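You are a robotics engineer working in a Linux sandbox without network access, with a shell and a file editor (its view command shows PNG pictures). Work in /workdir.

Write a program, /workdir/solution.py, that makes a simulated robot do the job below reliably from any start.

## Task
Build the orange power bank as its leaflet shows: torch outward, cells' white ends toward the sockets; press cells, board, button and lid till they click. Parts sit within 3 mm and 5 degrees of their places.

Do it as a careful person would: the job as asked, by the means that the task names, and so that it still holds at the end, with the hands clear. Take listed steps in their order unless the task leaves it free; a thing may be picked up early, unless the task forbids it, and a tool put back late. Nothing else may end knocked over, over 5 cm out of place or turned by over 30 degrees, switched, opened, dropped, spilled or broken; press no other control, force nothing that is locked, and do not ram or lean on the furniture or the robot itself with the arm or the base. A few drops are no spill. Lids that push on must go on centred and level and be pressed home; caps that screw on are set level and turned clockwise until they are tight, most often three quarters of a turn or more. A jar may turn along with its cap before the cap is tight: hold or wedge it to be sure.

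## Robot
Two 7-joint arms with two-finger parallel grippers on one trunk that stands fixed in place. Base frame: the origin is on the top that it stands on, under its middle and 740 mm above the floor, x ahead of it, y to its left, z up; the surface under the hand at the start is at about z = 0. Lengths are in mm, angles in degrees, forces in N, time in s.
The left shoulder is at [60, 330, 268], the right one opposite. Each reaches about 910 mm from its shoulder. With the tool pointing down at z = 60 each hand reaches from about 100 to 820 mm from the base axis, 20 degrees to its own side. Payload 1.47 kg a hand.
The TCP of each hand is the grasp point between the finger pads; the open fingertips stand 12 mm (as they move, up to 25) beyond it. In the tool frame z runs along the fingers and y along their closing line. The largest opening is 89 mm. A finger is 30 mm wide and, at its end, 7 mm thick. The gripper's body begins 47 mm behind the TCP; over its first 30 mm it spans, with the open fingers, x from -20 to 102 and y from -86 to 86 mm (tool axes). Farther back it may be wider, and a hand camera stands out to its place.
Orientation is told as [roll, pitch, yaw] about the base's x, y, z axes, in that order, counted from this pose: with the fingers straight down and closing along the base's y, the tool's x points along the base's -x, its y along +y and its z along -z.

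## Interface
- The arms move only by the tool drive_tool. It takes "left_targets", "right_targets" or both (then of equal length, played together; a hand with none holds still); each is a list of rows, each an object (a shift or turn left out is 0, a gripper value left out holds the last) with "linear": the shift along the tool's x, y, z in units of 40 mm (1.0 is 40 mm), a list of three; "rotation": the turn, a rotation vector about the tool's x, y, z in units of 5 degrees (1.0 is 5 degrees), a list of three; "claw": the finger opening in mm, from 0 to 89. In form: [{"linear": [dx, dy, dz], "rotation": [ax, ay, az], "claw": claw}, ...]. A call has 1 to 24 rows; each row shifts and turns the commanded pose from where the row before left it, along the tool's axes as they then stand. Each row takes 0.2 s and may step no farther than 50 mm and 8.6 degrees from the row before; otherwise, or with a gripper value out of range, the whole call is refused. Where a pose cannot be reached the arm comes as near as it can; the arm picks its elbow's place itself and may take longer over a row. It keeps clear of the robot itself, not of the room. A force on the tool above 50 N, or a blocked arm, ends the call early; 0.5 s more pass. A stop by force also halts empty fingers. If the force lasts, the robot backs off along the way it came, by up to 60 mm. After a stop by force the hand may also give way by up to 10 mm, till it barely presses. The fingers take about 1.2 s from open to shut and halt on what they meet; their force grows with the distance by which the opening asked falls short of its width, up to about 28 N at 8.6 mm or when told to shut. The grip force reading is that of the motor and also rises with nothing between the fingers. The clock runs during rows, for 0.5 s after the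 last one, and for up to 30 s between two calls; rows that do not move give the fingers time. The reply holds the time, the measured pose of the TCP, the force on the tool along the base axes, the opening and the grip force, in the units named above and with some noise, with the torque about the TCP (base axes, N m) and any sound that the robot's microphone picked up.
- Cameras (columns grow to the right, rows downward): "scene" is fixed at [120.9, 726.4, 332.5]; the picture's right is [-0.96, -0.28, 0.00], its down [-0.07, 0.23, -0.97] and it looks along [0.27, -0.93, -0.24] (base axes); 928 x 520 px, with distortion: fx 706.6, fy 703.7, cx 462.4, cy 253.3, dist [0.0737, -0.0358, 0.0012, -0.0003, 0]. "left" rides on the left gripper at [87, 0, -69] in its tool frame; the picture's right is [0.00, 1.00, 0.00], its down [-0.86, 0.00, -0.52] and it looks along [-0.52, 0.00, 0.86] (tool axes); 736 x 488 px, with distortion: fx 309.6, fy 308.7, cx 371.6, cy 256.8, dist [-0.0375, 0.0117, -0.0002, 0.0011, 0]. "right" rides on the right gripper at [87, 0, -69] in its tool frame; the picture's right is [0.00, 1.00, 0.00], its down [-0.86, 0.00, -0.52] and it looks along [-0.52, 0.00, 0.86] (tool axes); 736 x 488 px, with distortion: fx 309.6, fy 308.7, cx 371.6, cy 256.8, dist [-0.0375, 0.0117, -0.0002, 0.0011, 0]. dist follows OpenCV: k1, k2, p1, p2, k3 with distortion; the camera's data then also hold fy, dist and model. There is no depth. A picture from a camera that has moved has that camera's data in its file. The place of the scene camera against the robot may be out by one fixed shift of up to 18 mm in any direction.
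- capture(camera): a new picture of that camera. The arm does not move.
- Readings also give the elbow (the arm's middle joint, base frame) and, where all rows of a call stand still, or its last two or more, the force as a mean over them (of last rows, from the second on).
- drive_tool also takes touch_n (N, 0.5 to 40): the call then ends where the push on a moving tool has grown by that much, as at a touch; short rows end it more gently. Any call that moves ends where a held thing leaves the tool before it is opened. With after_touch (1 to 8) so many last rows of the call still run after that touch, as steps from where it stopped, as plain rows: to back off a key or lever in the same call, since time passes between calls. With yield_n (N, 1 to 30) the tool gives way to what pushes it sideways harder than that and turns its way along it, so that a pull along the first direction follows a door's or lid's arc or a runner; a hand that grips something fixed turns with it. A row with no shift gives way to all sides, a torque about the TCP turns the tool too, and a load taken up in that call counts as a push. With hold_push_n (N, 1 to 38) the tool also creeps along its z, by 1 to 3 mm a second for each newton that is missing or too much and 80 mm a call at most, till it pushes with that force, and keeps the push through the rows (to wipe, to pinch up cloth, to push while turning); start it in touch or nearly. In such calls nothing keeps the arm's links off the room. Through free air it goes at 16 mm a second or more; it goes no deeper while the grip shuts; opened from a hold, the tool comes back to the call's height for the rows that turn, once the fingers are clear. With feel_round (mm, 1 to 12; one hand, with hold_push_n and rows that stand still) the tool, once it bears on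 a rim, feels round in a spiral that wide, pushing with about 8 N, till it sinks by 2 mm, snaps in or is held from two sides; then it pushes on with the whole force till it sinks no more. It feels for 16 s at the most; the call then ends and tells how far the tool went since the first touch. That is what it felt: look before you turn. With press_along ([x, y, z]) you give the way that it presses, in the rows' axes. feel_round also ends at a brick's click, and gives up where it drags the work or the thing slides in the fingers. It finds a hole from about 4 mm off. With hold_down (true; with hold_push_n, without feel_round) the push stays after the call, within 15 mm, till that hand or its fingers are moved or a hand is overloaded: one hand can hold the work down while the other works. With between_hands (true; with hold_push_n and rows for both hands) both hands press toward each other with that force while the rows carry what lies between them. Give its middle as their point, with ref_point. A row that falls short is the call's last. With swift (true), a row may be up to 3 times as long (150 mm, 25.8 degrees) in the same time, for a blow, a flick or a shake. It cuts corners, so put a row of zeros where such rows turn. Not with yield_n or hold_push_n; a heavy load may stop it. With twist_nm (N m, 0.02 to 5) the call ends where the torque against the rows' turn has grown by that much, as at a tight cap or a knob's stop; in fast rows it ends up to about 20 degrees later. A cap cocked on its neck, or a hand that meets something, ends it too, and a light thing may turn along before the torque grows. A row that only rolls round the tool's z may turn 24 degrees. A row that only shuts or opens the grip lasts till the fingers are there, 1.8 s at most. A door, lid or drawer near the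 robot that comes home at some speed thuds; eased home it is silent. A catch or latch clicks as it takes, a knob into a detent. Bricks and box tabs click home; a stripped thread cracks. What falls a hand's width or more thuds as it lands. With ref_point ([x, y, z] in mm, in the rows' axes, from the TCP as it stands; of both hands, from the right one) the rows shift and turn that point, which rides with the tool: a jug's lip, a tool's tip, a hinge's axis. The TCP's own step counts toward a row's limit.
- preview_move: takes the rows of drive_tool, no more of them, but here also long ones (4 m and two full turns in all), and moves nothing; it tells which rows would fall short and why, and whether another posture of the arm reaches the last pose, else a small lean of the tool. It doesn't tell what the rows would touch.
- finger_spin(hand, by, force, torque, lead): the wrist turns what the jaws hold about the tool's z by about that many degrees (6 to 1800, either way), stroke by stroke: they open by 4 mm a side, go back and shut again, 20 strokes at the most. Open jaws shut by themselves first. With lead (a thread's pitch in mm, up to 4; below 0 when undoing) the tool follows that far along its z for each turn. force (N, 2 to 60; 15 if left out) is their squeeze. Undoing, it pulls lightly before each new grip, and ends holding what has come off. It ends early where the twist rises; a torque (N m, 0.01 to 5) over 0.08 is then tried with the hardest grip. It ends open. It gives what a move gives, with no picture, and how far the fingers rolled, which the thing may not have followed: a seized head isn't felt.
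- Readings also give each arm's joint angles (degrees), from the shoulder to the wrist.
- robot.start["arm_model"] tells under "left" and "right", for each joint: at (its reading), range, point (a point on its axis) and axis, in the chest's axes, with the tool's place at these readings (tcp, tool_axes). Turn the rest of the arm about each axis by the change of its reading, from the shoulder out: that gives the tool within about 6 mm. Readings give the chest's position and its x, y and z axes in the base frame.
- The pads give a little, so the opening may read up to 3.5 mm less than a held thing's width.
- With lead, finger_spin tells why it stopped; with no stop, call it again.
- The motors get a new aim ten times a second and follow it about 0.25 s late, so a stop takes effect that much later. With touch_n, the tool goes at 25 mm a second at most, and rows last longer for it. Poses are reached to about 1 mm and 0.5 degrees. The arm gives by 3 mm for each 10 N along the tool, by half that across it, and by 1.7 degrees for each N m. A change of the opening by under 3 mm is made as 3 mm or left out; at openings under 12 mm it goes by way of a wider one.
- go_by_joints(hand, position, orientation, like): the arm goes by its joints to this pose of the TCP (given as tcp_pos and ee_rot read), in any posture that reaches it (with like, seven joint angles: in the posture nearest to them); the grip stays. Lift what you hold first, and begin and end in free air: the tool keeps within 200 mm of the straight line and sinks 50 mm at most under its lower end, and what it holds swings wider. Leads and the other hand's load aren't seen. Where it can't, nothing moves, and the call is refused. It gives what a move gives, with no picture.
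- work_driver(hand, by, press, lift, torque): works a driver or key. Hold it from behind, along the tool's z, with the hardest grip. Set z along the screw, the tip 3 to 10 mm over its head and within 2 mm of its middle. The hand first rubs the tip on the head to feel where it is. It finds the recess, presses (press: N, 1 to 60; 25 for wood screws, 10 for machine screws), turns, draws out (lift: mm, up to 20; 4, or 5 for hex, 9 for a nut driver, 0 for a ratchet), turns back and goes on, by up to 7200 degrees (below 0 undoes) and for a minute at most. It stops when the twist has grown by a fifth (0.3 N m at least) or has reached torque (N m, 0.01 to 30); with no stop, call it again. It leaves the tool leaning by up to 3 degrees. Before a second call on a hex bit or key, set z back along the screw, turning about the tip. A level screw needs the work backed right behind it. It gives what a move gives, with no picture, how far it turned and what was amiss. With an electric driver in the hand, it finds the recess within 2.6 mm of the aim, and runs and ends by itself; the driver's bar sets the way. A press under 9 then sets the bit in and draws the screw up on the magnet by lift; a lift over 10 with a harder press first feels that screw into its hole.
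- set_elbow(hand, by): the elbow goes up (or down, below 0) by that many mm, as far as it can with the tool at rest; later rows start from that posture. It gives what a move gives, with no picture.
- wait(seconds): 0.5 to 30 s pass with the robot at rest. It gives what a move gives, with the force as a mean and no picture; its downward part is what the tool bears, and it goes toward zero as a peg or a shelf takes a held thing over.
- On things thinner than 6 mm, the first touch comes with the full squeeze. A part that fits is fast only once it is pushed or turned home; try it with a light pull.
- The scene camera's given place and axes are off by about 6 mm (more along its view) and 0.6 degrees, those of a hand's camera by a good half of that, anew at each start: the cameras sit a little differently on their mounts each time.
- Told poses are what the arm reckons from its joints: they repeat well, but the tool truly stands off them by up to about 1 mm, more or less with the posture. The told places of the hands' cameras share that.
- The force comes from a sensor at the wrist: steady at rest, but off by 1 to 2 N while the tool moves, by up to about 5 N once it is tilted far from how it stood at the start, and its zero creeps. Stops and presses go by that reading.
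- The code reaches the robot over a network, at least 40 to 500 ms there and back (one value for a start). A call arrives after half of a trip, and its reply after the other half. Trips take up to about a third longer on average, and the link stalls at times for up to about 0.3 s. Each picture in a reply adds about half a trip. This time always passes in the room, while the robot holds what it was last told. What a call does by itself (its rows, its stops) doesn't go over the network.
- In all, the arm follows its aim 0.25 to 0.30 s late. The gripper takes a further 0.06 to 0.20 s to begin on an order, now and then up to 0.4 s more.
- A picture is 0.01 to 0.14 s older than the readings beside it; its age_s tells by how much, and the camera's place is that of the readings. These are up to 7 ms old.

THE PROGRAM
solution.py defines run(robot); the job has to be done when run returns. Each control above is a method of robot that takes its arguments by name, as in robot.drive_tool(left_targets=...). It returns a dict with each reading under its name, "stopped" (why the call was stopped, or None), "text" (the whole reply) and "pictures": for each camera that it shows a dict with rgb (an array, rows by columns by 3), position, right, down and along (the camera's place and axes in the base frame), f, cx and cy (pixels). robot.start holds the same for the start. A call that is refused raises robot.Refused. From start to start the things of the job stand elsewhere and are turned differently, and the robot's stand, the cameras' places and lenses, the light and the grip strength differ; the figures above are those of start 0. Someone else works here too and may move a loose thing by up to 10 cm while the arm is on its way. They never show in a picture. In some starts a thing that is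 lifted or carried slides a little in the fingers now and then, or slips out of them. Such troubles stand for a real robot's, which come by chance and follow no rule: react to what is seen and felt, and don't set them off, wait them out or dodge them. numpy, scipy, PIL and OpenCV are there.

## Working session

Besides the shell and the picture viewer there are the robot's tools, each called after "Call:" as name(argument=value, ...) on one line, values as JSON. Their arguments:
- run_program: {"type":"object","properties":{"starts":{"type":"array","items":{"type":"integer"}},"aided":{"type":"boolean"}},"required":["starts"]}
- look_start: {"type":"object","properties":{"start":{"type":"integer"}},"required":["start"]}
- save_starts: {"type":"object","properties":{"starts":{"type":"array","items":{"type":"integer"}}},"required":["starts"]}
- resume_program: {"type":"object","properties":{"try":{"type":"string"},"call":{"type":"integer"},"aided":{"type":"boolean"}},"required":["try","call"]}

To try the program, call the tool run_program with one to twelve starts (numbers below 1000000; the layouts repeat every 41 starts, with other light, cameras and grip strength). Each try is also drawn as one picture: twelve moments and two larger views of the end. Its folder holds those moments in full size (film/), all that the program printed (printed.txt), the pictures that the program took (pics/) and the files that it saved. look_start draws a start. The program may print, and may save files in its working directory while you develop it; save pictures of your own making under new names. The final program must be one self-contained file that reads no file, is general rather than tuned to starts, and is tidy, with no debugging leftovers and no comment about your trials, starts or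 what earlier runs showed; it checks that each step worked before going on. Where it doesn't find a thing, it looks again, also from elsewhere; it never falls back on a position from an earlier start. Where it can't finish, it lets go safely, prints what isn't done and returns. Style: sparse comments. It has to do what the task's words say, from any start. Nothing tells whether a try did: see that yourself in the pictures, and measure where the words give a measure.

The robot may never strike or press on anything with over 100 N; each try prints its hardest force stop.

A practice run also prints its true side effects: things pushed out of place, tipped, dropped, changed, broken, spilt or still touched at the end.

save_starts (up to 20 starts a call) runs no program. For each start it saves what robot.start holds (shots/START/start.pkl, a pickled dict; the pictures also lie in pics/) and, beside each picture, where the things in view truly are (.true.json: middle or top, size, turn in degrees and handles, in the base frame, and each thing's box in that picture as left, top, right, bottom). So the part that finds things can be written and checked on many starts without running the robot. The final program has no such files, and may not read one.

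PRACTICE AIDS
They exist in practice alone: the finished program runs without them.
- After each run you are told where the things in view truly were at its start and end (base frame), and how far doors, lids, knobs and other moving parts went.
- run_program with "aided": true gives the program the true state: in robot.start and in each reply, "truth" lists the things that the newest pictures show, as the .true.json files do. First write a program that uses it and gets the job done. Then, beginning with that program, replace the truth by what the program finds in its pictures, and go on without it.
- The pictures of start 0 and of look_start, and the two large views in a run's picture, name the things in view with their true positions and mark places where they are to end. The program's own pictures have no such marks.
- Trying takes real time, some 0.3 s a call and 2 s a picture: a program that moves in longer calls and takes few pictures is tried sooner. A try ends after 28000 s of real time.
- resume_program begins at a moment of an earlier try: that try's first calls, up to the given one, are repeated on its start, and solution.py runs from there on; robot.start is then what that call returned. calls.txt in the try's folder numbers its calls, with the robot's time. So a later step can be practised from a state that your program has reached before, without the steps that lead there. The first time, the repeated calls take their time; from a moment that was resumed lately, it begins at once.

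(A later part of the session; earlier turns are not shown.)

Call:
run_program(starts=[0,1,2,4,6,7,9,54], aided=true)

```text
start 0: the program ran to its end; ended at 312 s after 281 calls; force stops 0; side effects: none; picture: runs/040_start0/film.png
truly, at the start (base frame, mm): orange bank shell middle [265.0, -91.0, 6.0], turned -22.0 degrees; white torch plate middle [197.0, -272.0, 15.0], turned -84.0 degrees; blue contact plate middle [200.0, -310.0, 15.0], turned -84.0 degrees; black socket plate middle [204.0, -348.0, 15.0], turned -84.0 degrees; grey foam pad middle [414.0, -305.0, 15.0], turned -90.0 degrees; grey foam pad middle [476.0, -305.0, 15.0], turned -90.0 degrees; green battery cell middle [274.0, 172.0, 9.0], turned -159.0 degrees; green battery cell middle [124.0, -39.0, 9.0], turned 173.0 degrees; green battery cell middle [203.0, -30.0, 9.0], turned -18.0 degrees; green battery cell middle [360.0, 73.0, 9.0], turned -111.0 degrees; red power board middle [299.0, -207.0, 17.0], turned -82.0 degrees; yellow push button middle [342.0, -270.0, 7.0], turned -123.0 degrees; orange bank lid middle [449.0, -82.0, 7.0], turned -71.0 degrees; foam pad rest middle [445.0, -305.0, 7.0], turned -90.0 degrees; power board rest middle [299.0, -206.0, 7.0], turned -82.0 degrees; leaflet middle [615.0, -147.0, 133.0], turned -91.0 degrees
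truly, at the end (base frame, mm): orange bank shell middle [265.0, -91.0, 6.0], turned -22.0 degrees; white torch plate middle [204.0, -271.0, 15.0], turned -84.0 degrees; blue contact plate middle [300.0, -167.0, 9.0], turned 13.0 degrees; black socket plate middle [202.0, -348.0, 15.0], turned -84.0 degrees; grey foam pad middle [277.0, -168.0, 9.0], turned -165.0 degrees; grey foam pad middle [476.0, -305.0, 15.0], turned -90.0 degrees; green battery cell middle [274.0, 172.0, 9.0], turned -159.0 degrees; green battery cell middle [124.0, -39.0, 9.0], turned 173.0 degrees; green battery cell middle [203.0, -30.0, 9.0], turned -18.0 degrees; green battery cell middle [360.0, 73.0, 9.0], turned -111.0 degrees; red power board middle [316.0, -148.0, 12.0], turned -30.0 degrees; yellow push button middle [347.0, -154.0, 6.0], turned -99.0 degrees; orange bank lid middle [453.0, 16.0, 7.0], turned -72.0 degrees; power board rest middle [299.0, -207.0, 7.0], turned -82.0 degrees; grey plate rest middle [200.0, -310.0, 5.0], turned -84.0 degrees; foam pad rest middle [445.0, -305.0, 7.0], turned -90.0 degrees
lid the lid is not where it was
torch plate pick [ 197. -272.   68.] -> [204.0, -271.0, 15.0] tilt 0
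contact plate way 0.33 [ 212. -255.   84.] -> [300.0, -167.0, 9.0] tilt 102
socket plate pick [ 210. -347.   76.] -> [202.0, -348.0, 15.0] tilt 0
board way 0.66 [ 323. -148.   80.] -> [316.0, -148.0, 12.0] tilt 23
button way 0.83 [ 337. -148.   86.] -> [347.0, -154.0, 6.0] tilt 90
pad way 0.67 [ 286. -167.   95.] -> [277.0, -168.0, 9.0] tilt 13

start 1: the program ran to its end; ended at 519 s after 336 calls; force stops 0; side effects: none; picture: runs/040_start1/film.png
truly, at the start (base frame, mm): orange bank shell middle [266.0, -167.0, 6.0], turned -5.0 degrees; white torch plate middle [227.0, -338.0, 15.0], turned -99.0 degrees; blue contact plate middle [221.0, -375.0, 15.0], turned -99.0 degrees; black socket plate middle [216.0, -413.0, 15.0], turned -99.0 degrees; grey foam pad middle [418.0, -359.0, 15.0], turned -87.0 degrees; grey foam pad middle [480.0, -357.0, 15.0], turned -87.0 degrees; green battery cell middle [277.0, -263.0, 9.0], turned 17.0 degrees; green battery cell middle [475.0, -51.0, 9.0], turned 105.0 degrees; green battery cell middle [164.0, 18.0, 9.0], turned -40.0 degrees; green battery cell middle [260.0, 78.0, 9.0], turned 175.0 degrees; red power board middle [321.0, -345.0, 17.0], turned -76.0 degrees; yellow push button middle [450.0, -472.0, 7.0], turned 137.0 degrees; orange bank lid middle [408.0, -182.0, 7.0], turned -89.0 degrees; power board rest middle [321.0, -344.0, 7.0], turned -76.0 degrees; grey plate rest middle [221.0, -375.0, 5.0], turned -99.0 degrees; leaflet middle [622.0, -166.0, 133.0], turned -91.0 degrees
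truly, at the end (base frame, mm): orange bank shell middle [266.0, -167.0, 6.0], turned -5.0 degrees; white torch plate middle [227.0, -338.0, 15.0], turned -99.0 degrees; blue contact plate middle [225.0, -361.0, 9.0], turned 81.0 degrees; black socket plate middle [340.0, -172.0, 12.0], turned -95.0 degrees; grey foam pad middle [341.0, -217.0, 13.0], turned -47.0 degrees; grey foam pad middle [480.0, -357.0, 15.0], turned -87.0 degrees; green battery cell middle [277.0, -263.0, 9.0], turned 17.0 degrees; green battery cell middle [475.0, -51.0, 9.0], turned 105.0 degrees; green battery cell middle [164.0, 18.0, 9.0], turned -40.0 degrees; green battery cell middle [260.0, 78.0, 9.0], turned 175.0 degrees; red power board middle [324.0, -288.0, 4.0], turned -92.0 degrees; yellow push button middle [325.0, -219.0, 7.0], turned -119.0 degrees; orange bank lid middle [388.0, -180.0, 13.0], turned -70.0 degrees; power board rest middle [320.0, -345.0, 7.0], turned -77.0 degrees; foam pad rest middle [449.0, -358.0, 7.0], turned -87.0 degrees; white cell rest middle [305.0, -5.0, 3.0], turned -90.0 degrees
torch plate pick [ 228. -338.   67.] -> [227.0, -338.0, 15.0] tilt 0
contact plate pick [ 227. -376.   71.] -> [225.0, -361.0, 9.0] tilt 105
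socket plate way 1.00 [ 356. -171.   81.] -> [340.0, -172.0, 12.0] tilt 90
board way 0.09 [ 325. -332.   83.] -> [324.0, -288.0, 4.0] tilt 0
button way 0.99 [ 338. -173.   86.] -> [325.0, -219.0, 7.0] tilt 180
pad way 0.46 [ 342. -218.   91.] -> [341.0, -217.0, 13.0] tilt 19
lid way 0.17 [ 383. -184.   70.] -> [388.0, -180.0, 13.0] tilt 16

start 2: the program ran to its end; ended at 232 s after 171 calls; force stops 0; side effects: none; picture: runs/040_start2/film.png
truly, at the start (base frame, mm): orange bank shell middle [125.0, -162.0, 6.0], turned -100.0 degrees; white torch plate middle [257.0, -269.0, 15.0], turned -96.0 degrees; blue contact plate middle [253.0, -307.0, 15.0], turned -96.0 degrees; black socket plate middle [249.0, -345.0, 15.0], turned -96.0 degrees; grey foam pad middle [359.0, -370.0, 15.0], turned -95.0 degrees; grey foam pad middle [421.0, -376.0, 15.0], turned -95.0 degrees; green battery cell middle [419.0, -67.0, 9.0], turned 85.0 degrees; green battery cell middle [155.0, 92.0, 9.0], turned -54.0 degrees; green battery cell middle [248.0, -189.0, 9.0], turned 109.0 degrees; green battery cell middle [308.0, -117.0, 9.0], turned -85.0 degrees; red power board middle [435.0, -191.0, 17.0], turned -71.0 degrees; yellow push button middle [371.0, -277.0, 7.0], turned -64.0 degrees; orange bank lid middle [453.0, 148.0, 7.0], turned 15.0 degrees; leaflet middle [619.0, -130.0, 133.0], turned -90.0 degrees; foam pad rest middle [390.0, -373.0, 7.0], turned -95.0 degrees; white cell rest middle [305.0, 45.0, 3.0], turned -90.0 degrees
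truly, at the end (base frame, mm): orange bank shell middle [125.0, -162.0, 6.0], turned -100.0 degrees; white torch plate middle [182.0, -137.0, 1.0], turned 83.0 degrees; blue contact plate middle [160.0, -258.0, 11.0], turned -99.0 degrees; black socket plate middle [249.0, -345.0, 15.0], turned -96.0 degrees; grey foam pad middle [359.0, -370.0, 15.0], turned -95.0 degrees; grey foam pad middle [421.0, -376.0, 15.0], turned -95.0 degrees; green battery cell middle [419.0, -67.0, 9.0], turned 85.0 degrees; green battery cell middle [248.0, -189.0, 9.0], turned 109.0 degrees; green battery cell middle [308.0, -117.0, 9.0], turned -85.0 degrees; red power board middle [435.0, -191.0, 17.0], turned -71.0 degrees; yellow push button middle [371.0, -277.0, 7.0], turned -64.0 degrees; orange bank lid middle [453.0, 148.0, 7.0], turned 15.0 degrees; grey plate rest middle [253.0, -307.0, 5.0], turned -96.0 degrees; foam pad rest middle [390.0, -373.0, 7.0], turned -95.0 degrees; power board rest middle [435.0, -190.0, 7.0], turned -71.0 degrees; white cell rest middle [305.0, 45.0, 3.0], turned -90.0 degrees
torch plate way 0.68 [ 176. -147.   90.] -> [182.0, -137.0, 1.0] tilt 90
contact plate way 0.34 [ 212. -265.   86.] -> [160.0, -258.0, 11.0] tilt 0
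pad pick [ 360. -365.   70.] -> [359.0, -370.0, 15.0] tilt 0
lid pick [453. 149.  49.] -> [453.0, 148.0, 7.0] tilt 0

start 4: the program ran to its end; ended at 287 s after 194 calls; force stops 0; side effects: none; picture: runs/040_start4/film.png
truly, at the start (base frame, mm): orange bank shell middle [328.0, -119.0, 6.0], turned -89.0 degrees; white torch plate middle [192.0, -199.0, 15.0], turned -87.0 degrees; blue contact plate middle [194.0, -237.0, 15.0], turned -87.0 degrees; black socket plate middle [196.0, -275.0, 15.0], turned -87.0 degrees; grey foam pad middle [408.0, -188.0, 15.0], turned -86.0 degrees; grey foam pad middle [470.0, -184.0, 15.0], turned -86.0 degrees; green battery cell middle [334.0, 22.0, 13.0], turned 128.0 degrees; green battery cell middle [153.0, -58.0, 9.0], turned -143.0 degrees; green battery cell middle [245.0, -129.0, 9.0], turned 59.0 degrees; green battery cell middle [169.0, 106.0, 9.0], turned -1.0 degrees; red power board middle [292.0, -309.0, 17.0], turned -63.0 degrees; yellow push button middle [130.0, -222.0, 7.0], turned 35.0 degrees; orange bank lid middle [455.0, 23.0, 7.0], turned -93.0 degrees; white cell rest middle [333.0, 42.0, 3.0], turned -87.0 degrees; foam pad rest middle [439.0, -186.0, 7.0], turned -86.0 degrees; leaflet middle [619.0, -130.0, 133.0], turned -90.0 degrees
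truly, at the end (base frame, mm): 
button the button is not where it was
torch plate way 0.94 [300. -45.  87.] unseen
contact plate way 0.63 [ 287. -158.   81.] unseen
socket plate way 0.66 [ 292. -237.   81.] unseen
board way 0.81 [ 324. -218.   80.] unseen
pad way 0.53 [ 371. -129.   85.] unseen
lid way 0.45 [404. -48.  73.] unseen

start 6: the program ran to its end; ended at 366 s after 282 calls; force stops 0; side effects: none; picture: runs/040_start6/film.png
truly, at the start (base frame, mm): orange bank shell middle [203.0, -122.0, 6.0], turned -138.0 degrees; white torch plate middle [252.0, -306.0, 15.0], turned -107.0 degrees; blue contact plate middle [241.0, -343.0, 15.0], turned -107.0 degrees; black socket plate middle [231.0, -379.0, 15.0], turned -107.0 degrees; grey foam pad middle [421.0, -204.0, 15.0], turned -94.0 degrees; grey foam pad middle [483.0, -208.0, 15.0], turned -94.0 degrees; green battery cell middle [335.0, 186.0, 9.0], turned -166.0 degrees; green battery cell middle [296.0, 121.0, 9.0], turned -111.0 degrees; green battery cell middle [370.0, 103.0, 11.0], turned -97.0 degrees; green battery cell middle [142.0, 78.0, 9.0], turned -132.0 degrees; red power board middle [344.0, -237.0, 17.0], turned -97.0 degrees; yellow push button middle [336.0, -367.0, 7.0], turned 28.0 degrees; orange bank lid middle [441.0, 65.0, 7.0], turned -93.0 degrees; foam pad rest middle [452.0, -206.0, 7.0], turned -94.0 degrees; power board rest middle [344.0, -236.0, 7.0], turned -97.0 degrees; leaflet middle [619.0, -118.0, 133.0], turned -90.0 degrees
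truly, at the end (base frame, mm): orange bank shell middle [203.0, -122.0, 6.0], turned -138.0 degrees; white torch plate middle [254.0, -301.0, 15.0], turned -107.0 degrees; black socket plate middle [232.0, -373.0, 15.0], turned -107.0 degrees; grey foam pad middle [398.0, -200.0, 9.0], turned -94.0 degrees; grey foam pad middle [483.0, -208.0, 15.0], turned -94.0 degrees; green battery cell middle [335.0, 186.0, 9.0], turned -166.0 degrees; green battery cell middle [296.0, 121.0, 9.0], turned -111.0 degrees; green battery cell middle [370.0, 103.0, 11.0], turned -97.0 degrees; green battery cell middle [142.0, 78.0, 9.0], turned -132.0 degrees; yellow push button middle [331.0, -309.0, 7.0], turned -2.0 degrees; orange bank lid middle [433.0, 62.0, 7.0], turned -90.0 degrees; foam pad rest middle [452.0, -206.0, 7.0], turned -94.0 degrees; power board rest middle [344.0, -236.0, 7.0], turned -97.0 degrees; grey plate rest middle [243.0, -338.0, 5.0], turned -107.0 degrees; leaflet middle [619.0, -118.0, 133.0], turned -90.0 degrees; white cell rest middle [305.0, 45.0, 3.0], turned -90.0 degrees
socket plate the socket plate is not where it was
torch plate pick [ 254. -306.   69.] -> [254.0, -301.0, 15.0] tilt 0
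contact plate pick [ 248. -341.   69.] -> [248.0, -323.0, 5.0] tilt 90
board way 0.84 [ 178. -187.   80.] -> [188.0, -192.0, 11.0] tilt 17
button way 0.47 [ 482. -267.  188.] -> [331.0, -309.0, 7.0] tilt 180
pad way 0.08 [ 406. -201.   79.] -> [398.0, -200.0, 9.0] tilt 24
lid pick [441.  65.  63.] -> [433.0, 62.0, 7.0] tilt 0

start 7: the program ran to its end; ended at 375 s after 290 calls; force stops 0; side effects: none; picture: runs/040_start7/film.png
truly, at the start (base frame, mm): orange bank shell middle [177.0, -87.0, 6.0], turned 9.0 degrees; white torch plate middle [200.0, -253.0, 15.0], turned -76.0 degrees; blue contact plate middle [209.0, -290.0, 15.0], turned -76.0 degrees; black socket plate middle [217.0, -327.0, 15.0], turned -76.0 degrees; grey foam pad middle [381.0, -363.0, 15.0], turned -93.0 degrees; grey foam pad middle [443.0, -366.0, 15.0], turned -93.0 degrees; green battery cell middle [203.0, -176.0, 9.0], turned -133.0 degrees; green battery cell middle [316.0, -62.0, 9.0], turned -95.0 degrees; green battery cell middle [161.0, 40.0, 9.0], turned 17.0 degrees; green battery cell middle [337.0, -174.0, 9.0], turned 107.0 degrees; red power board middle [328.0, -259.0, 17.0], turned -93.0 degrees; yellow push button middle [313.0, -331.0, 7.0], turned 133.0 degrees; orange bank lid middle [440.0, -85.0, 7.0], turned 84.0 degrees; leaflet middle [617.0, -101.0, 133.0], turned -92.0 degrees; white cell rest middle [305.0, 45.0, 3.0], turned -90.0 degrees; grey plate rest middle [209.0, -290.0, 5.0], turned -76.0 degrees
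truly, at the end (base frame, mm): orange bank shell middle [177.0, -87.0, 6.0], turned 9.0 degrees; blue contact plate middle [208.0, -124.0, 11.0], turned 77.0 degrees; black socket plate middle [267.0, -73.0, 14.0], turned 9.0 degrees; grey foam pad middle [146.0, -154.0, 2.0], turned -162.0 degrees; grey foam pad middle [443.0, -366.0, 15.0], turned -93.0 degrees; green battery cell middle [204.0, -177.0, 9.0], turned -133.0 degrees; green battery cell middle [316.0, -62.0, 9.0], turned -95.0 degrees; green battery cell middle [161.0, 40.0, 9.0], turned 17.0 degrees; green battery cell middle [337.0, -174.0, 9.0], turned 107.0 degrees; red power board middle [368.0, -286.0, 6.0], turned -72.0 degrees; yellow push button middle [219.0, -225.0, 6.0], turned -49.0 degrees; orange bank lid middle [176.0, -83.0, 26.0], turned 10.0 degrees; white cell rest middle [305.0, 45.0, 3.0], turned -90.0 degrees; grey plate rest middle [209.0, -290.0, 5.0], turned -76.0 degrees; power board rest middle [328.0, -258.0, 7.0], turned -93.0 degrees; foam pad rest middle [412.0, -365.0, 7.0], turned -93.0 degrees
torch plate way 1.00 [ 87. -95.  81.] -> [88.0, -101.0, 15.0] tilt 5
contact plate way 0.57 [ 212. -126.  106.] -> [208.0, -124.0, 11.0] tilt 0
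socket plate way 1.00 [266. -73.  80.] -> [267.0, -73.0, 14.0] tilt 0
board pick [ 329. -259.   75.] -> [368.0, -286.0, 6.0] tilt 9
button way 0.59 [ 288. -203.   97.] -> [219.0, -225.0, 6.0] tilt 90
pad way 0.88 [ 152. -152.  104.] -> [146.0, -154.0, 2.0] tilt 0
lid way 1.00 [177. -87.  80.] -> [176.0, -83.0, 26.0] tilt 12

start 9: the program ran to its end; ended at 273 s after 235 calls; force stops 0; side effects: none; picture: runs/040_start9/film.png
truly, at the start (base frame, mm): orange bank shell middle [143.0, -123.0, 6.0], turned 152.0 degrees; white torch plate middle [174.0, -254.0, 15.0], turned -96.0 degrees; blue contact plate middle [170.0, -291.0, 15.0], turned -96.0 degrees; black socket plate middle [165.0, -329.0, 15.0], turned -96.0 degrees; grey foam pad middle [366.0, -303.0, 15.0], turned -86.0 degrees; grey foam pad middle [428.0, -299.0, 15.0], turned -86.0 degrees; green battery cell middle [218.0, 59.0, 13.0], turned -76.0 degrees; green battery cell middle [383.0, 82.0, 9.0], turned 22.0 degrees; green battery cell middle [289.0, 148.0, 9.0], turned -151.0 degrees; green battery cell middle [120.0, 114.0, 9.0], turned 7.0 degrees; red power board middle [259.0, -244.0, 17.0], turned -74.0 degrees; yellow push button middle [284.0, -67.0, 7.0], turned 21.0 degrees; orange bank lid middle [389.0, -119.0, 7.0], turned -94.0 degrees; leaflet middle [568.0, -130.0, 133.0], turned -91.0 degrees; foam pad rest middle [397.0, -301.0, 7.0], turned -86.0 degrees; white cell rest middle [258.0, 29.0, 3.0], turned -86.0 degrees
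truly, at the end (base frame, mm): orange bank shell middle [144.0, -124.0, 6.0], turned 152.0 degrees; white torch plate middle [173.0, -253.0, 15.0], turned -96.0 degrees; blue contact plate middle [166.0, -310.0, 5.0], turned 39.0 degrees; black socket plate middle [164.0, -329.0, 15.0], turned -96.0 degrees; grey foam pad middle [367.0, -302.0, 15.0], turned -86.0 degrees; grey foam pad middle [428.0, -299.0, 15.0], turned -86.0 degrees; green battery cell middle [218.0, 59.0, 13.0], turned -76.0 degrees; green battery cell middle [383.0, 82.0, 9.0], turned 22.0 degrees; green battery cell middle [120.0, 114.0, 9.0], turned 7.0 degrees; red power board middle [81.0, -90.0, 15.0], turned 149.0 degrees; yellow push button middle [253.0, -128.0, 6.0], turned 143.0 degrees; orange bank lid middle [144.0, -124.0, 21.0], turned 153.0 degrees; power board rest middle [259.0, -243.0, 7.0], turned -74.0 degrees; white cell rest middle [258.0, 29.0, 3.0], turned -86.0 degrees; grey plate rest middle [170.0, -291.0, 5.0], turned -96.0 degrees; foam pad rest middle [397.0, -301.0, 7.0], turned -86.0 degrees
torch plate pick [ 179. -254.   77.] -> [173.0, -253.0, 15.0] tilt 0
contact plate pick [ 174. -291.   79.] -> [166.0, -310.0, 5.0] tilt 90
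socket plate pick [ 174. -330.   65.] -> [164.0, -329.0, 15.0] tilt 0
board way 0.54 [ 80. -90.  90.] -> [81.0, -90.0, 15.0] tilt 0
button way 0.68 [152. -97.  98.] -> [253.0, -128.0, 6.0] tilt 90
pad pick [ 366. -302.   74.] -> [367.0, -302.0, 15.0] tilt 0
lid way 1.00 [ 142. -123.   79.] -> [144.0, -124.0, 21.0] tilt 0

start 54: the program ran to its end; ended at 350 s after 274 calls; force stops 0; side effects: none; picture: runs/040_start54/film.png
truly, at the start (base frame, mm): orange bank shell middle [309.0, -130.0, 6.0], turned -84.0 degrees; white torch plate middle [256.0, -257.0, 15.0], turned -89.0 degrees; blue contact plate middle [256.0, -295.0, 15.0], turned -89.0 degrees; black socket plate middle [257.0, -333.0, 15.0], turned -89.0 degrees; grey foam pad middle [413.0, -298.0, 15.0], turned -88.0 degrees; grey foam pad middle [475.0, -296.0, 15.0], turned -88.0 degrees; green battery cell middle [169.0, -139.0, 9.0], turned -113.0 degrees; green battery cell middle [165.0, -217.0, 9.0], turned -26.0 degrees; green battery cell middle [99.0, 48.0, 9.0], turned 109.0 degrees; green battery cell middle [470.0, -33.0, 9.0], turned -89.0 degrees; red power board middle [331.0, -306.0, 17.0], turned -86.0 degrees; yellow push button middle [303.0, -379.0, 7.0], turned -65.0 degrees; orange bank lid middle [402.0, -137.0, 7.0], turned -96.0 degrees; leaflet middle [619.0, -112.0, 133.0], turned -89.0 degrees; power board rest middle [331.0, -305.0, 7.0], turned -86.0 degrees; grey plate rest middle [256.0, -295.0, 5.0], turned -89.0 degrees
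truly, at the end (base frame, mm): orange bank shell middle [309.0, -130.0, 6.0], turned -84.0 degrees; white torch plate middle [251.0, -269.0, 9.0], turned 91.0 degrees; blue contact plate middle [308.0, -117.0, 13.0], turned 59.0 degrees; black socket plate middle [257.0, -332.0, 15.0], turned -89.0 degrees; grey foam pad middle [436.0, -225.0, 2.0], turned -96.0 degrees; grey foam pad middle [475.0, -296.0, 15.0], turned -88.0 degrees; green battery cell middle [169.0, -139.0, 9.0], turned -113.0 degrees; green battery cell middle [165.0, -217.0, 9.0], turned -26.0 degrees; green battery cell middle [99.0, 48.0, 9.0], turned 109.0 degrees; green battery cell middle [470.0, -33.0, 9.0], turned -89.0 degrees; red power board middle [334.0, -334.0, 6.0], turned -88.0 degrees; yellow push button middle [311.0, -197.0, 17.0], turned -145.0 degrees; orange bank lid middle [415.0, -138.0, 9.0], turned -97.0 degrees; power board rest middle [331.0, -305.0, 7.0], turned -86.0 degrees; grey plate rest middle [256.0, -295.0, 5.0], turned -89.0 degrees; foam pad rest middle [444.0, -297.0, 7.0], turned -88.0 degrees
torch plate pick [ 255. -257.   74.] -> [251.0, -269.0, 9.0] tilt 108
contact plate way 1.00 [ 307. -112.   80.] -> [308.0, -117.0, 13.0] tilt 90
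socket plate pick [ 257. -333.   80.] -> [257.0, -332.0, 15.0] tilt 0
board pick [ 330. -306.   70.] -> [334.0, -334.0, 6.0] tilt 9
button way 0.98 [ 317. -203.   85.] -> [311.0, -197.0, 17.0] tilt 0
pad way 0.14 [ 422. -223.   59.] -> [436.0, -225.0, 2.0] tilt 0
lid pick [ 402. -137.   64.] -> [415.0, -138.0, 9.0] tilt 3
```

```bash
cd /workdir && wc -l src/*.py dev/*.py && cat src/a_kin.py
```

```text
   362 src/a_kin.py
   123 src/b_arms.py
   260 src/c_see.py
   169 src/d_parts.py
   219 src/e_find.py
   553 src/f_job.py
    40 dev/base.py
    13 dev/body0.py
    86 dev/bundle.py
    22 dev/cam0.py
    34 dev/dbg.py
    96 dev/dev.py
    14 dev/drift.py
    13 dev/e1.py
    23 dev/e10.py
     6 dev/e11.py
    21 dev/e12.py
    36 dev/e2.py
    22 dev/e3.py
    37 dev/e4.py
    19 dev/e5.py
    20 dev/e6.py
    23 dev/e7.py
    22 dev/e8.py
    37 dev/e9.py
     6 dev/ed.py
     9 dev/embed.py
    12 dev/f1.py
    35 dev/f2.py
    16 dev/f3.py
    14 dev/f4.py
    22 dev/f5.py
    14 dev/f6.py
    29 dev/f7.py
    27 dev/f8.py
     7 dev/g1.py
    10 dev/g2.py
     9 dev/h1.py
    21 dev/hd.py
    47 dev/kin0.py
    51 dev/lib.py
    11 dev/lift.py
     2 dev/mc.py
    16 dev/p1.py
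    13 dev/p2.py
    13 dev/p3.py
    33 dev/p4.py
    12 dev/p5.py
    20 dev/p6.py
    20 dev/reach.py
    20 dev/ref.py
    21 dev/ref2.py
    15 dev/ref3.py
    13 dev/s.py
    12 dev/sv.py
    15 dev/sv1.py
     9 dev/truth.py
    20 dev/v.py
    14 dev/x1.py
     8 dev/x2.py
     5 dev/x3.py
    14 dev/x4.py
    16 dev/x5.py
    31 dev/x6.py
    30 dev/xp.py
  2982 total
import collections
import contextlib
import copy
import functools
import heapq
import itertools

import cv2
import numpy as np
from scipy import ndimage
from scipy.spatial.transform import Rotation

HANDS = ("left", "right")
UP = np.array([0.0, 0.0, 1.0])
TOOL_DOWN = np.diag([-1.0, 1.0, -1.0])


class Trouble(Exception):
    """A step did not work out."""


class Barred(Trouble):
    """The arm cannot get there in the way that was planned."""


class Missing(Trouble):
    """Things are not where they were last seen."""


class Stuck(Trouble):
    """The part does not go in as it is held."""


class Slipped(Trouble):
    """What the hand held has left it."""


# ---------------------------------------------------------------- geometry

def turn_about(axis, degrees):
    a = np.radians(degrees)
    i, j = (axis + 1) % 3, (axis + 2) % 3
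    out = np.zeros(np.shape(a) + (3, 3))
    out[..., axis, axis] = 1
    out[..., i, i] = out[..., j, j] = np.cos(a)
    out[..., j, i] = np.sin(a)
    out[..., i, j] = -np.sin(a)
    return out


def frame(pos=(0, 0, 0), rot=None):
    out = np.eye(4)
    out[:3, 3] = pos
    if rot is not None:
        out[:3, :3] = rot
    return out


def flat(x, y, z=0.0, yaw=0.0):
    return frame((x, y, z), turn_about(2, yaw))


def down(x, y, z, yaw=0.0):
    return frame((x, y, z), turn_about(2, yaw) @ TOOL_DOWN)


def twist(v):
    return frame(v[:3], Rotation.from_rotvec(v[3:], degrees=True).as_matrix())


def untwist(T):
    return np.r_[T[:3, 3], Rotation.from_matrix(T[:3, :3]).as_rotvec(degrees=True)]


def inv(T):
    return frame(-T[:3, :3].T @ T[:3, 3], T[:3, :3].T)


def apply(T, points):
    return np.asarray(points, float) @ T[:3, :3].T + T[:3, 3]


def raised(T, dz):
    return frame((0, 0, dz)) @ T


def yaw_of(T):
    return np.degrees(np.arctan2(T[1, 0], T[0, 0]))


def tilt_of(T):
    return np.degrees(np.arccos(np.clip(T[2, 2], -1, 1)))


def wrap(degrees, period=360.0):
    return (degrees + period / 2) % period - period / 2


def norm(v):
    return np.linalg.norm(v, axis=-1)


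def unit(v):
    return v / (norm(v)[..., None] + 1e-12)


# ---------------------------------------------------------------- arm model

LIMITS = np.array([[-175, 175], [-116, 118], [-175, 175], [-3, 181], [-175, 175], [-95, 178], [-175, 175]], float)
SHOULDER = {"left": np.array([60.0, 330, 268]), "right": np.array([60.0, -330, 268])}
SIGNS = {"left": np.array([-1.0, 1, -1, 1, -1, 1, -1]), "right": np.ones(7)}
UPPER, FORE, WRIST = np.array([52.5, 0, 293]), np.array([-77.5, 0, 342.5]), np.array([-76, 0, 246.8])
FLANGE = np.diag([-1.0, -1.0, 1.0])
JOINT_WEIGHT = np.array([1.0, 1.0, 0.7, 0.7, 0.5, 0.5, 0.25])
PARKED = {"left": np.array([-25.0, -15, 0, 115, 0, 80, -100]), "right": np.array([85.0, 14, -90, 48, 0, 100, -90])}

# Capsules (link, end, end, radius) of the right arm; the left one is its mirror image.
CAPSULES = [
    (0, (0, 0, -240), (0, 0, -130), 60), (0, (0, 0, -100), (0, 0, -90), 54), (1, (0, 0, -60), (0, 0, -5), 46), (1, (0, -5, 0), (0, 80, 0), 47),
    (2, (0, 82, 0), (0, 82, 110), 46), (2, (0, 60, 112), (0, 0, 112), 47), (2, (0, 0, 140), (0, 0, 170), 44),
    (3, (0, 0, 190), (30, 15, 260), 42), (3, (52, 15, 293), (52, -85, 293), 45),
    (4, (0, -85, 0), (-77, -85, 70), 43), (4, (-77, -60, 70), (-77, 0, 70), 42), (4, (-77, 0, 100), (-77, 0, 170), 40),
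    (5, (0, 0, -150), (0, -55, -80), 36), (5, (0, -62, -50), (0, -62, 0), 36),
    (6, (0, -40, 0), (0, 0, 0), 38), (6, (-25, 0, 5), (-76, 0, -5), 41), (6, (-76, 0, 20), (-76, 0, 90), 40),
    (7, (0, -22, -125), (0, -22, -85), 35), (7, (0, 22, -125), (0, 22, -85), 35), (7, (0, -48, -75), (0, 48, -75), 22),
    (7, (87, 0, -72), (87, 0, -72), 21), (7, (40, 0, -112), (70, 0, -88), 10), (7, (-42, 0, -115), (-42, 0, -115), 24)]


def _balls():
    rows = []
    for link, a, b, radius in CAPSULES:
        count = 1 + int(np.ceil(norm(np.subtract(b, a)) / 32))
        rows += [(link, *p, radius) for p in np.linspace(a, b, count)]
    return np.array(rows)


BALLS = _balls()


def forward(hand, q):
    """Each link's rotation and origin; the last are the tool's."""
    a = np.asarray(q, float) * SIGNS[hand]
    rots = [np.broadcast_to(np.eye(3), a.shape[:-1] + (3, 3))]
    for i in range(7):
        rots.append(rots[-1] @ turn_about(1 if i % 2 else 2, a[..., i]))
    rots[7] = rots[7] @ FLANGE
    shoulder = np.broadcast_to(SHOULDER[hand], a.shape[:-1] + (3,))
    elbow = shoulder + rots[3] @ UPPER
    wrist = elbow + rots[4] @ FORE
    return rots, [shoulder] * 4 + [elbow, wrist, wrist, wrist + rots[6] @ WRIST]


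def tool_at(hand, q):
    rots, origins = forward(hand, q)
    return frame(origins[7], rots[7])


def postures(hand, T, step=2.0):
    """All joint sets that give the tool pose T, sampled along the last joint."""
    a7 = np.arange(-172, 172.1, step)
    R6 = T[:3, :3] @ FLANGE @ turn_about(2, -a7)
    reach = T[:3, 3] - R6 @ WRIST - SHOULDER[hand]
    c = (norm(reach) ** 2 - UPPER @ UPPER - FORE @ FORE) / (2 * norm(UPPER) * norm(FORE))
    ok = np.abs(c) < 1
    a7, R6, n = a7[ok], R6[ok], unit(reach[ok])
    a4 = np.degrees(np.arccos(c[ok]) + np.arctan2(UPPER[0], UPPER[2]) - np.arctan2(FORE[0], FORE[2]))
    bend = turn_about(1, a4)
    v = unit(UPPER + bend @ FORE)
    y = np.broadcast_to([0, 1.0, 0], v.shape)
    w = np.cross(v, y)
    k = (R6[:, :, 1] * n).sum(1)
    e1 = R6[:, :, 1] - k[:, None] * n
    cos = -(bend[:, :, 2] * v).sum(1) * k / ((bend[:, :, 2] * w).sum(1) * (norm(e1) + 1e-9))
    e1 = unit(e1)
    found = []
    for side in (1, -1):
        swivel = cos[:, None] * e1 + side * np.sqrt(np.clip(1 - cos ** 2, 0, 1))[:, None] * np.cross(n, e1)
        R3 = np.stack([n, np.cross(swivel, n), swivel], 2) @ np.stack([v, y, w], 1)
        M = np.swapaxes(R3 @ bend, 1, 2) @ R6
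        a5, a6 = np.degrees([np.arctan2(-M[:, 0, 1], M[:, 1, 1]), np.arctan2(-M[:, 2, 0], M[:, 2, 2])])
        for s in (1, -1):
            a1, a2, a3 = np.degrees([np.arctan2(s * R3[:, 1, 2], s * R3[:, 0, 2]), s * np.arccos(np.clip(R3[:, 2, 2], -1, 1)),
                                     np.arctan2(s * R3[:, 2, 1], -s * R3[:, 2, 0])])
            found.append(np.stack([a1, a2, a3, a4, a5, a6, a7], 1)[np.abs(cos) < 1] * SIGNS[hand])
    Q = np.vstack(found)
    return Q[((Q > LIMITS[:, 0] + 2) & (Q < LIMITS[:, 1] - 2)).all(1)]


def follow(hand, Q, T):
    """Joint sets after the least joint motion from Q to the tool pose T, and whether each got there."""
    Q = np.array(Q, float, ndmin=2)
    for _ in range(12):
        rots, origins = forward(hand, Q)
        miss = np.c_[T[:3, 3] - origins[7],
                     200 * Rotation.from_matrix(T[:3, :3] @ np.swapaxes(rots[7], 1, 2)).as_rotvec()]
        if norm(miss).max() < 0.05:
            break
        axes = np.stack([rots[i + 1][:, :, 1 if i % 2 else 2] * SIGNS[hand][i] for i in range(7)], 1)
        levers = origins[7][:, None] - np.stack(origins[1:], 1)
        J = np.concatenate([np.cross(axes, levers), 200 * axes], 2)
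        stride = miss * np.minimum(1, 50 / (norm(miss) + 1e-9))[:, None]
        Q += np.degrees(J @ np.linalg.solve(np.swapaxes(J, 1, 2) @ J + 25 * np.eye(6), stride[..., None]))[..., 0]
    return Q, (norm(miss) < 1) & ((Q > LIMITS[:, 0] + 1.5) & (Q < LIMITS[:, 1] - 1.5)).all(1)


def body(hand, Q, extra=()):
    """Centres of the arm's balls, their radii and links; extra balls (x, y, z, r) ride on the tool."""
    rots, origins = forward(hand, np.array(Q, float, ndmin=2))
    balls = BALLS * [1, 1, 1 if hand == "right" else -1, 1, 1]
    if len(extra):
        balls = np.vstack([balls, np.c_[np.full(len(extra), 7), extra]])
    links = balls[:, 0].astype(int)
    centres = np.concatenate([origins[i][:, None] + balls[links == i, 1:4] @ np.swapaxes(rots[i], 1, 2)
                              for i in range(8)], 1)
    return centres, balls[:, 4], links


def finger_balls(opening):
    half = opening / 2
    balls = ((0, half + 22, -55, 20), (0, half + 10, -25, 17), (0, half + 4, -2, 12), (-9, half + 2, 17, 7), (9, half + 2, 17, 7))
    return [(x, s * y, z, r) for s in (-1, 1) for x, y, z, r in balls]


def gaps(a, ra, b, rb):
    square = (a ** 2).sum(-1)[..., :, None] + (b ** 2).sum(-1)[..., None, :] - 2 * a @ np.swapaxes(b, -1, -2)
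    return np.sqrt(np.maximum(square, 0)) - ra[:, None] - rb


class Room:
    """The bench as the arms have to mind it, placed by the far right corner of the work mat."""

    MAST = np.array([(0, 0, z, 20 + z / 60) for z in range(120, 900, 30)] + [(0, 0, 25, 52), (0, 0, 62, 42), (0, 0, 900, 100)]
                    + [(x, y, 97, 15) for x in range(-100, 60, 26) for y in (-13, 13)], float)

    def __init__(self, corner):
        self.front, self.mat_right = corner
        self.wall = self.mat_right - 73
        self.left = self.mat_right + 690

    def clearance(self, hand, Q, other_q, extra=()):
        P, radii, links = body(hand, Q, extra)
        x, y, z = P[..., 0], P[..., 1], P[..., 2]
        leaflet = np.maximum(0.87 * (self.front + 14 - x) + 0.49 * z, z - 268)
        neighbours = np.maximum(self.left - y, z - 70)
        room = np.minimum.reduce([y - self.wall, leaflet, self.front + 230 - x, neighbours]) - radii - 14 * (links < 6)
        arm = (links > 1) & (np.arange(len(links)) < len(BALLS))
        worst = np.minimum(room[:, links > 1].min(1), (z - radii)[:, arm].min(1) - 22)
        other = HANDS[hand == "left"]
        fixed, fixed_radii = self.MAST[:, :3], self.MAST[:, 3]
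        if other_q is not None:
            O, other_radii, _ = body(other, other_q, finger_balls(89))
            fixed, fixed_radii = np.vstack([fixed, O[0]]), np.r_[fixed_radii, other_radii]
        moving = links > 1
        radii = radii + 7 * (links < 7) * moving
        worst = np.minimum(worst, gaps(P[:, moving], radii[moving], fixed, fixed_radii).min((1, 2)) - 2)
        near, far = links < 3, links > 4
        worst = np.minimum(worst, gaps(P[:, far], radii[far], P[:, near], radii[near]).min((1, 2)) - 3)
        near, far = (links == 3) | (links == 4), links == 7
        return np.minimum(worst, gaps(P[:, far], radii[far], P[:, near], radii[near]).min((1, 2)) + 7)


def strain(Q):
    """How awkward postures are: near limits, near singular, wrist turned over or elbow low."""
    edge = np.minimum(Q - LIMITS[:, 0], LIMITS[:, 1] - Q)
    return (2 * np.clip(14 - edge, 0, None).sum(-1) + 2 * np.clip(30 - np.abs(Q[..., 5]), 0, None)
            + 2 * np.clip(45 - Q[..., 3], 0, None) + 0.25 * np.abs(Q[..., 4]) + 0.05 * np.abs(Q[..., 2])
            + 0.5 * np.clip(np.abs(Q[..., 1]) - 60, 0, None))


def choose_posture(room, hand, poses, other_q, extra=(), near=None, step=2.0):
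    """Best (cost, joint sets) for a chain of poses, the later ones reached by straight rows."""
    Q = postures(hand, poses[0], step)
    if not len(Q):
        return np.inf, None
    chain, cost, alive = [], np.zeros(len(Q)), np.ones(len(Q), bool)
    if near is not None:
        cost += 0.12 * norm((Q - near) * JOINT_WEIGHT)
    for T in poses:
        if chain:
            Q, alive = follow(hand, Q, T)
        gap = room.clearance(hand, Q, other_q, extra)
        cost = cost + (strain(Q) + 0.06 * np.clip(45 - gap, 0, None) ** 2) / len(poses)
        alive &= gap > 5
        if not alive.any():
            return np.inf, None
        chain, cost, Q = [c[alive] for c in chain + [Q]], cost[alive], Q[alive]
    best = np.argmin(cost)
    return cost[best], [c[best] for c in chain]


def lowest(hand, Q, extra):
    centres, radii, _ = body(hand, Q, extra)
    return (centres[..., 2] - radii)[:, len(BALLS):].min(1)


def find_way(room, hand, start, goal, other_q, extra, rng, barred=()):
    """Joint sets from start to goal, with clear joint-straight stretches between them."""
    ends = np.array([start, goal])
    end_gap = room.clearance(hand, ends, other_q, extra)
    floor = min(34, lowest(hand, ends, extra).min() - 3)

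    def price(i, j):
        a, b = nodes[i], nodes[j]
        if any(norm(a - p) < 3 and norm(b - q) < 3 for p, q in barred):
            return np.inf
        Q = np.linspace(a, b, 3 + int(norm((b - a) * JOINT_WEIGHT) / 2))
        if lowest(hand, Q, extra).min() < floor:
            return np.inf
        away = norm((Q[:, None] - ends) * JOINT_WEIGHT)
        need = np.minimum(16, (end_gap - 2 + 0.25 * away).min(1))
        if (room.clearance(hand, Q, other_q, extra) < need).any():
            return np.inf
        return length[i, j] + 150 * max(0, forward(hand, Q)[0][7][:, 2, 2].max() + 0.9)

    nodes = list(ends)
    for spread in (0, 25, 45, 70, 100):
        if spread:
            for q in ends:
                for dz in (0.5 * spread, 2 * spread, 4 * spread):
                    lifted, ok = follow(hand, q, raised(tool_at(hand, q), dz))
                    nodes += list(lifted[ok])
            mix = rng.uniform(0, 1, (1500, 7)) * 0.4 + rng.uniform(-0.1, 0.7, (1500, 1))
            Q = np.clip(start + mix * (goal - start) + rng.normal(0, spread * 0.5, (1500, 7)), LIMITS[:, 0] + 4, LIMITS[:, 1] - 4)
            rots, origins = forward(hand, Q)
            ok = (origins[7][:, 2] > 100) & (origins[7][:, 2] < 750) & (origins[7][:, 0] > -420)
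            Q = Q[ok][np.argsort(rots[7][ok, 2, 2] + rng.uniform(0, spread / 100, ok.sum()))][:300]
            nodes += list(Q[room.clearance(hand, Q, other_q, extra) > 25][:70])
        N = np.array(nodes)
        length = norm((N[:, None] - N) * JOINT_WEIGHT) + 12
        done, heap, checks = {}, [(0.0, 0.0, 0, None, True)], 0
        while heap and 1 not in done and checks < 1500:
            _, cost, i, parent, checked = heapq.heappop(heap)
            if i in done:
                continue
            if not checked:
                checks += 1
                cost += price(parent, i) - length[parent, i]
                if np.isfinite(cost):
                    heapq.heappush(heap, (cost + 1.5 * length[i, 1] * (i != 1), cost, i, parent, True))
                continue
            done[i] = parent
            for j in range(len(N)):
                if j not in done:
                    total = cost + length[i, j]
                    heapq.heappush(heap, (total + 1.5 * length[j, 1] * (j != 1), total, j, i, False))
        if 1 in done:
            way, i = [], 1
            while i is not None:
                way.append(N[i])
                i = done[i]
            return way[::-1]
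    return None


def in_stretches(hand, a, b):
    """Splits a joint-straight move until the tool keeps near a straight line in each piece."""
    path = forward(hand, np.linspace(a, b, 13))[1][7]
    stray = norm(path - np.linspace(path[0], path[-1], 13)).max()
    if stray < 120 and path[:, 2].min() > min(path[0, 2], path[-1, 2]) - 25:
        return [b]
    return in_stretches(hand, a, (a + b) / 2) + in_stretches(hand, (a + b) / 2, b)
```

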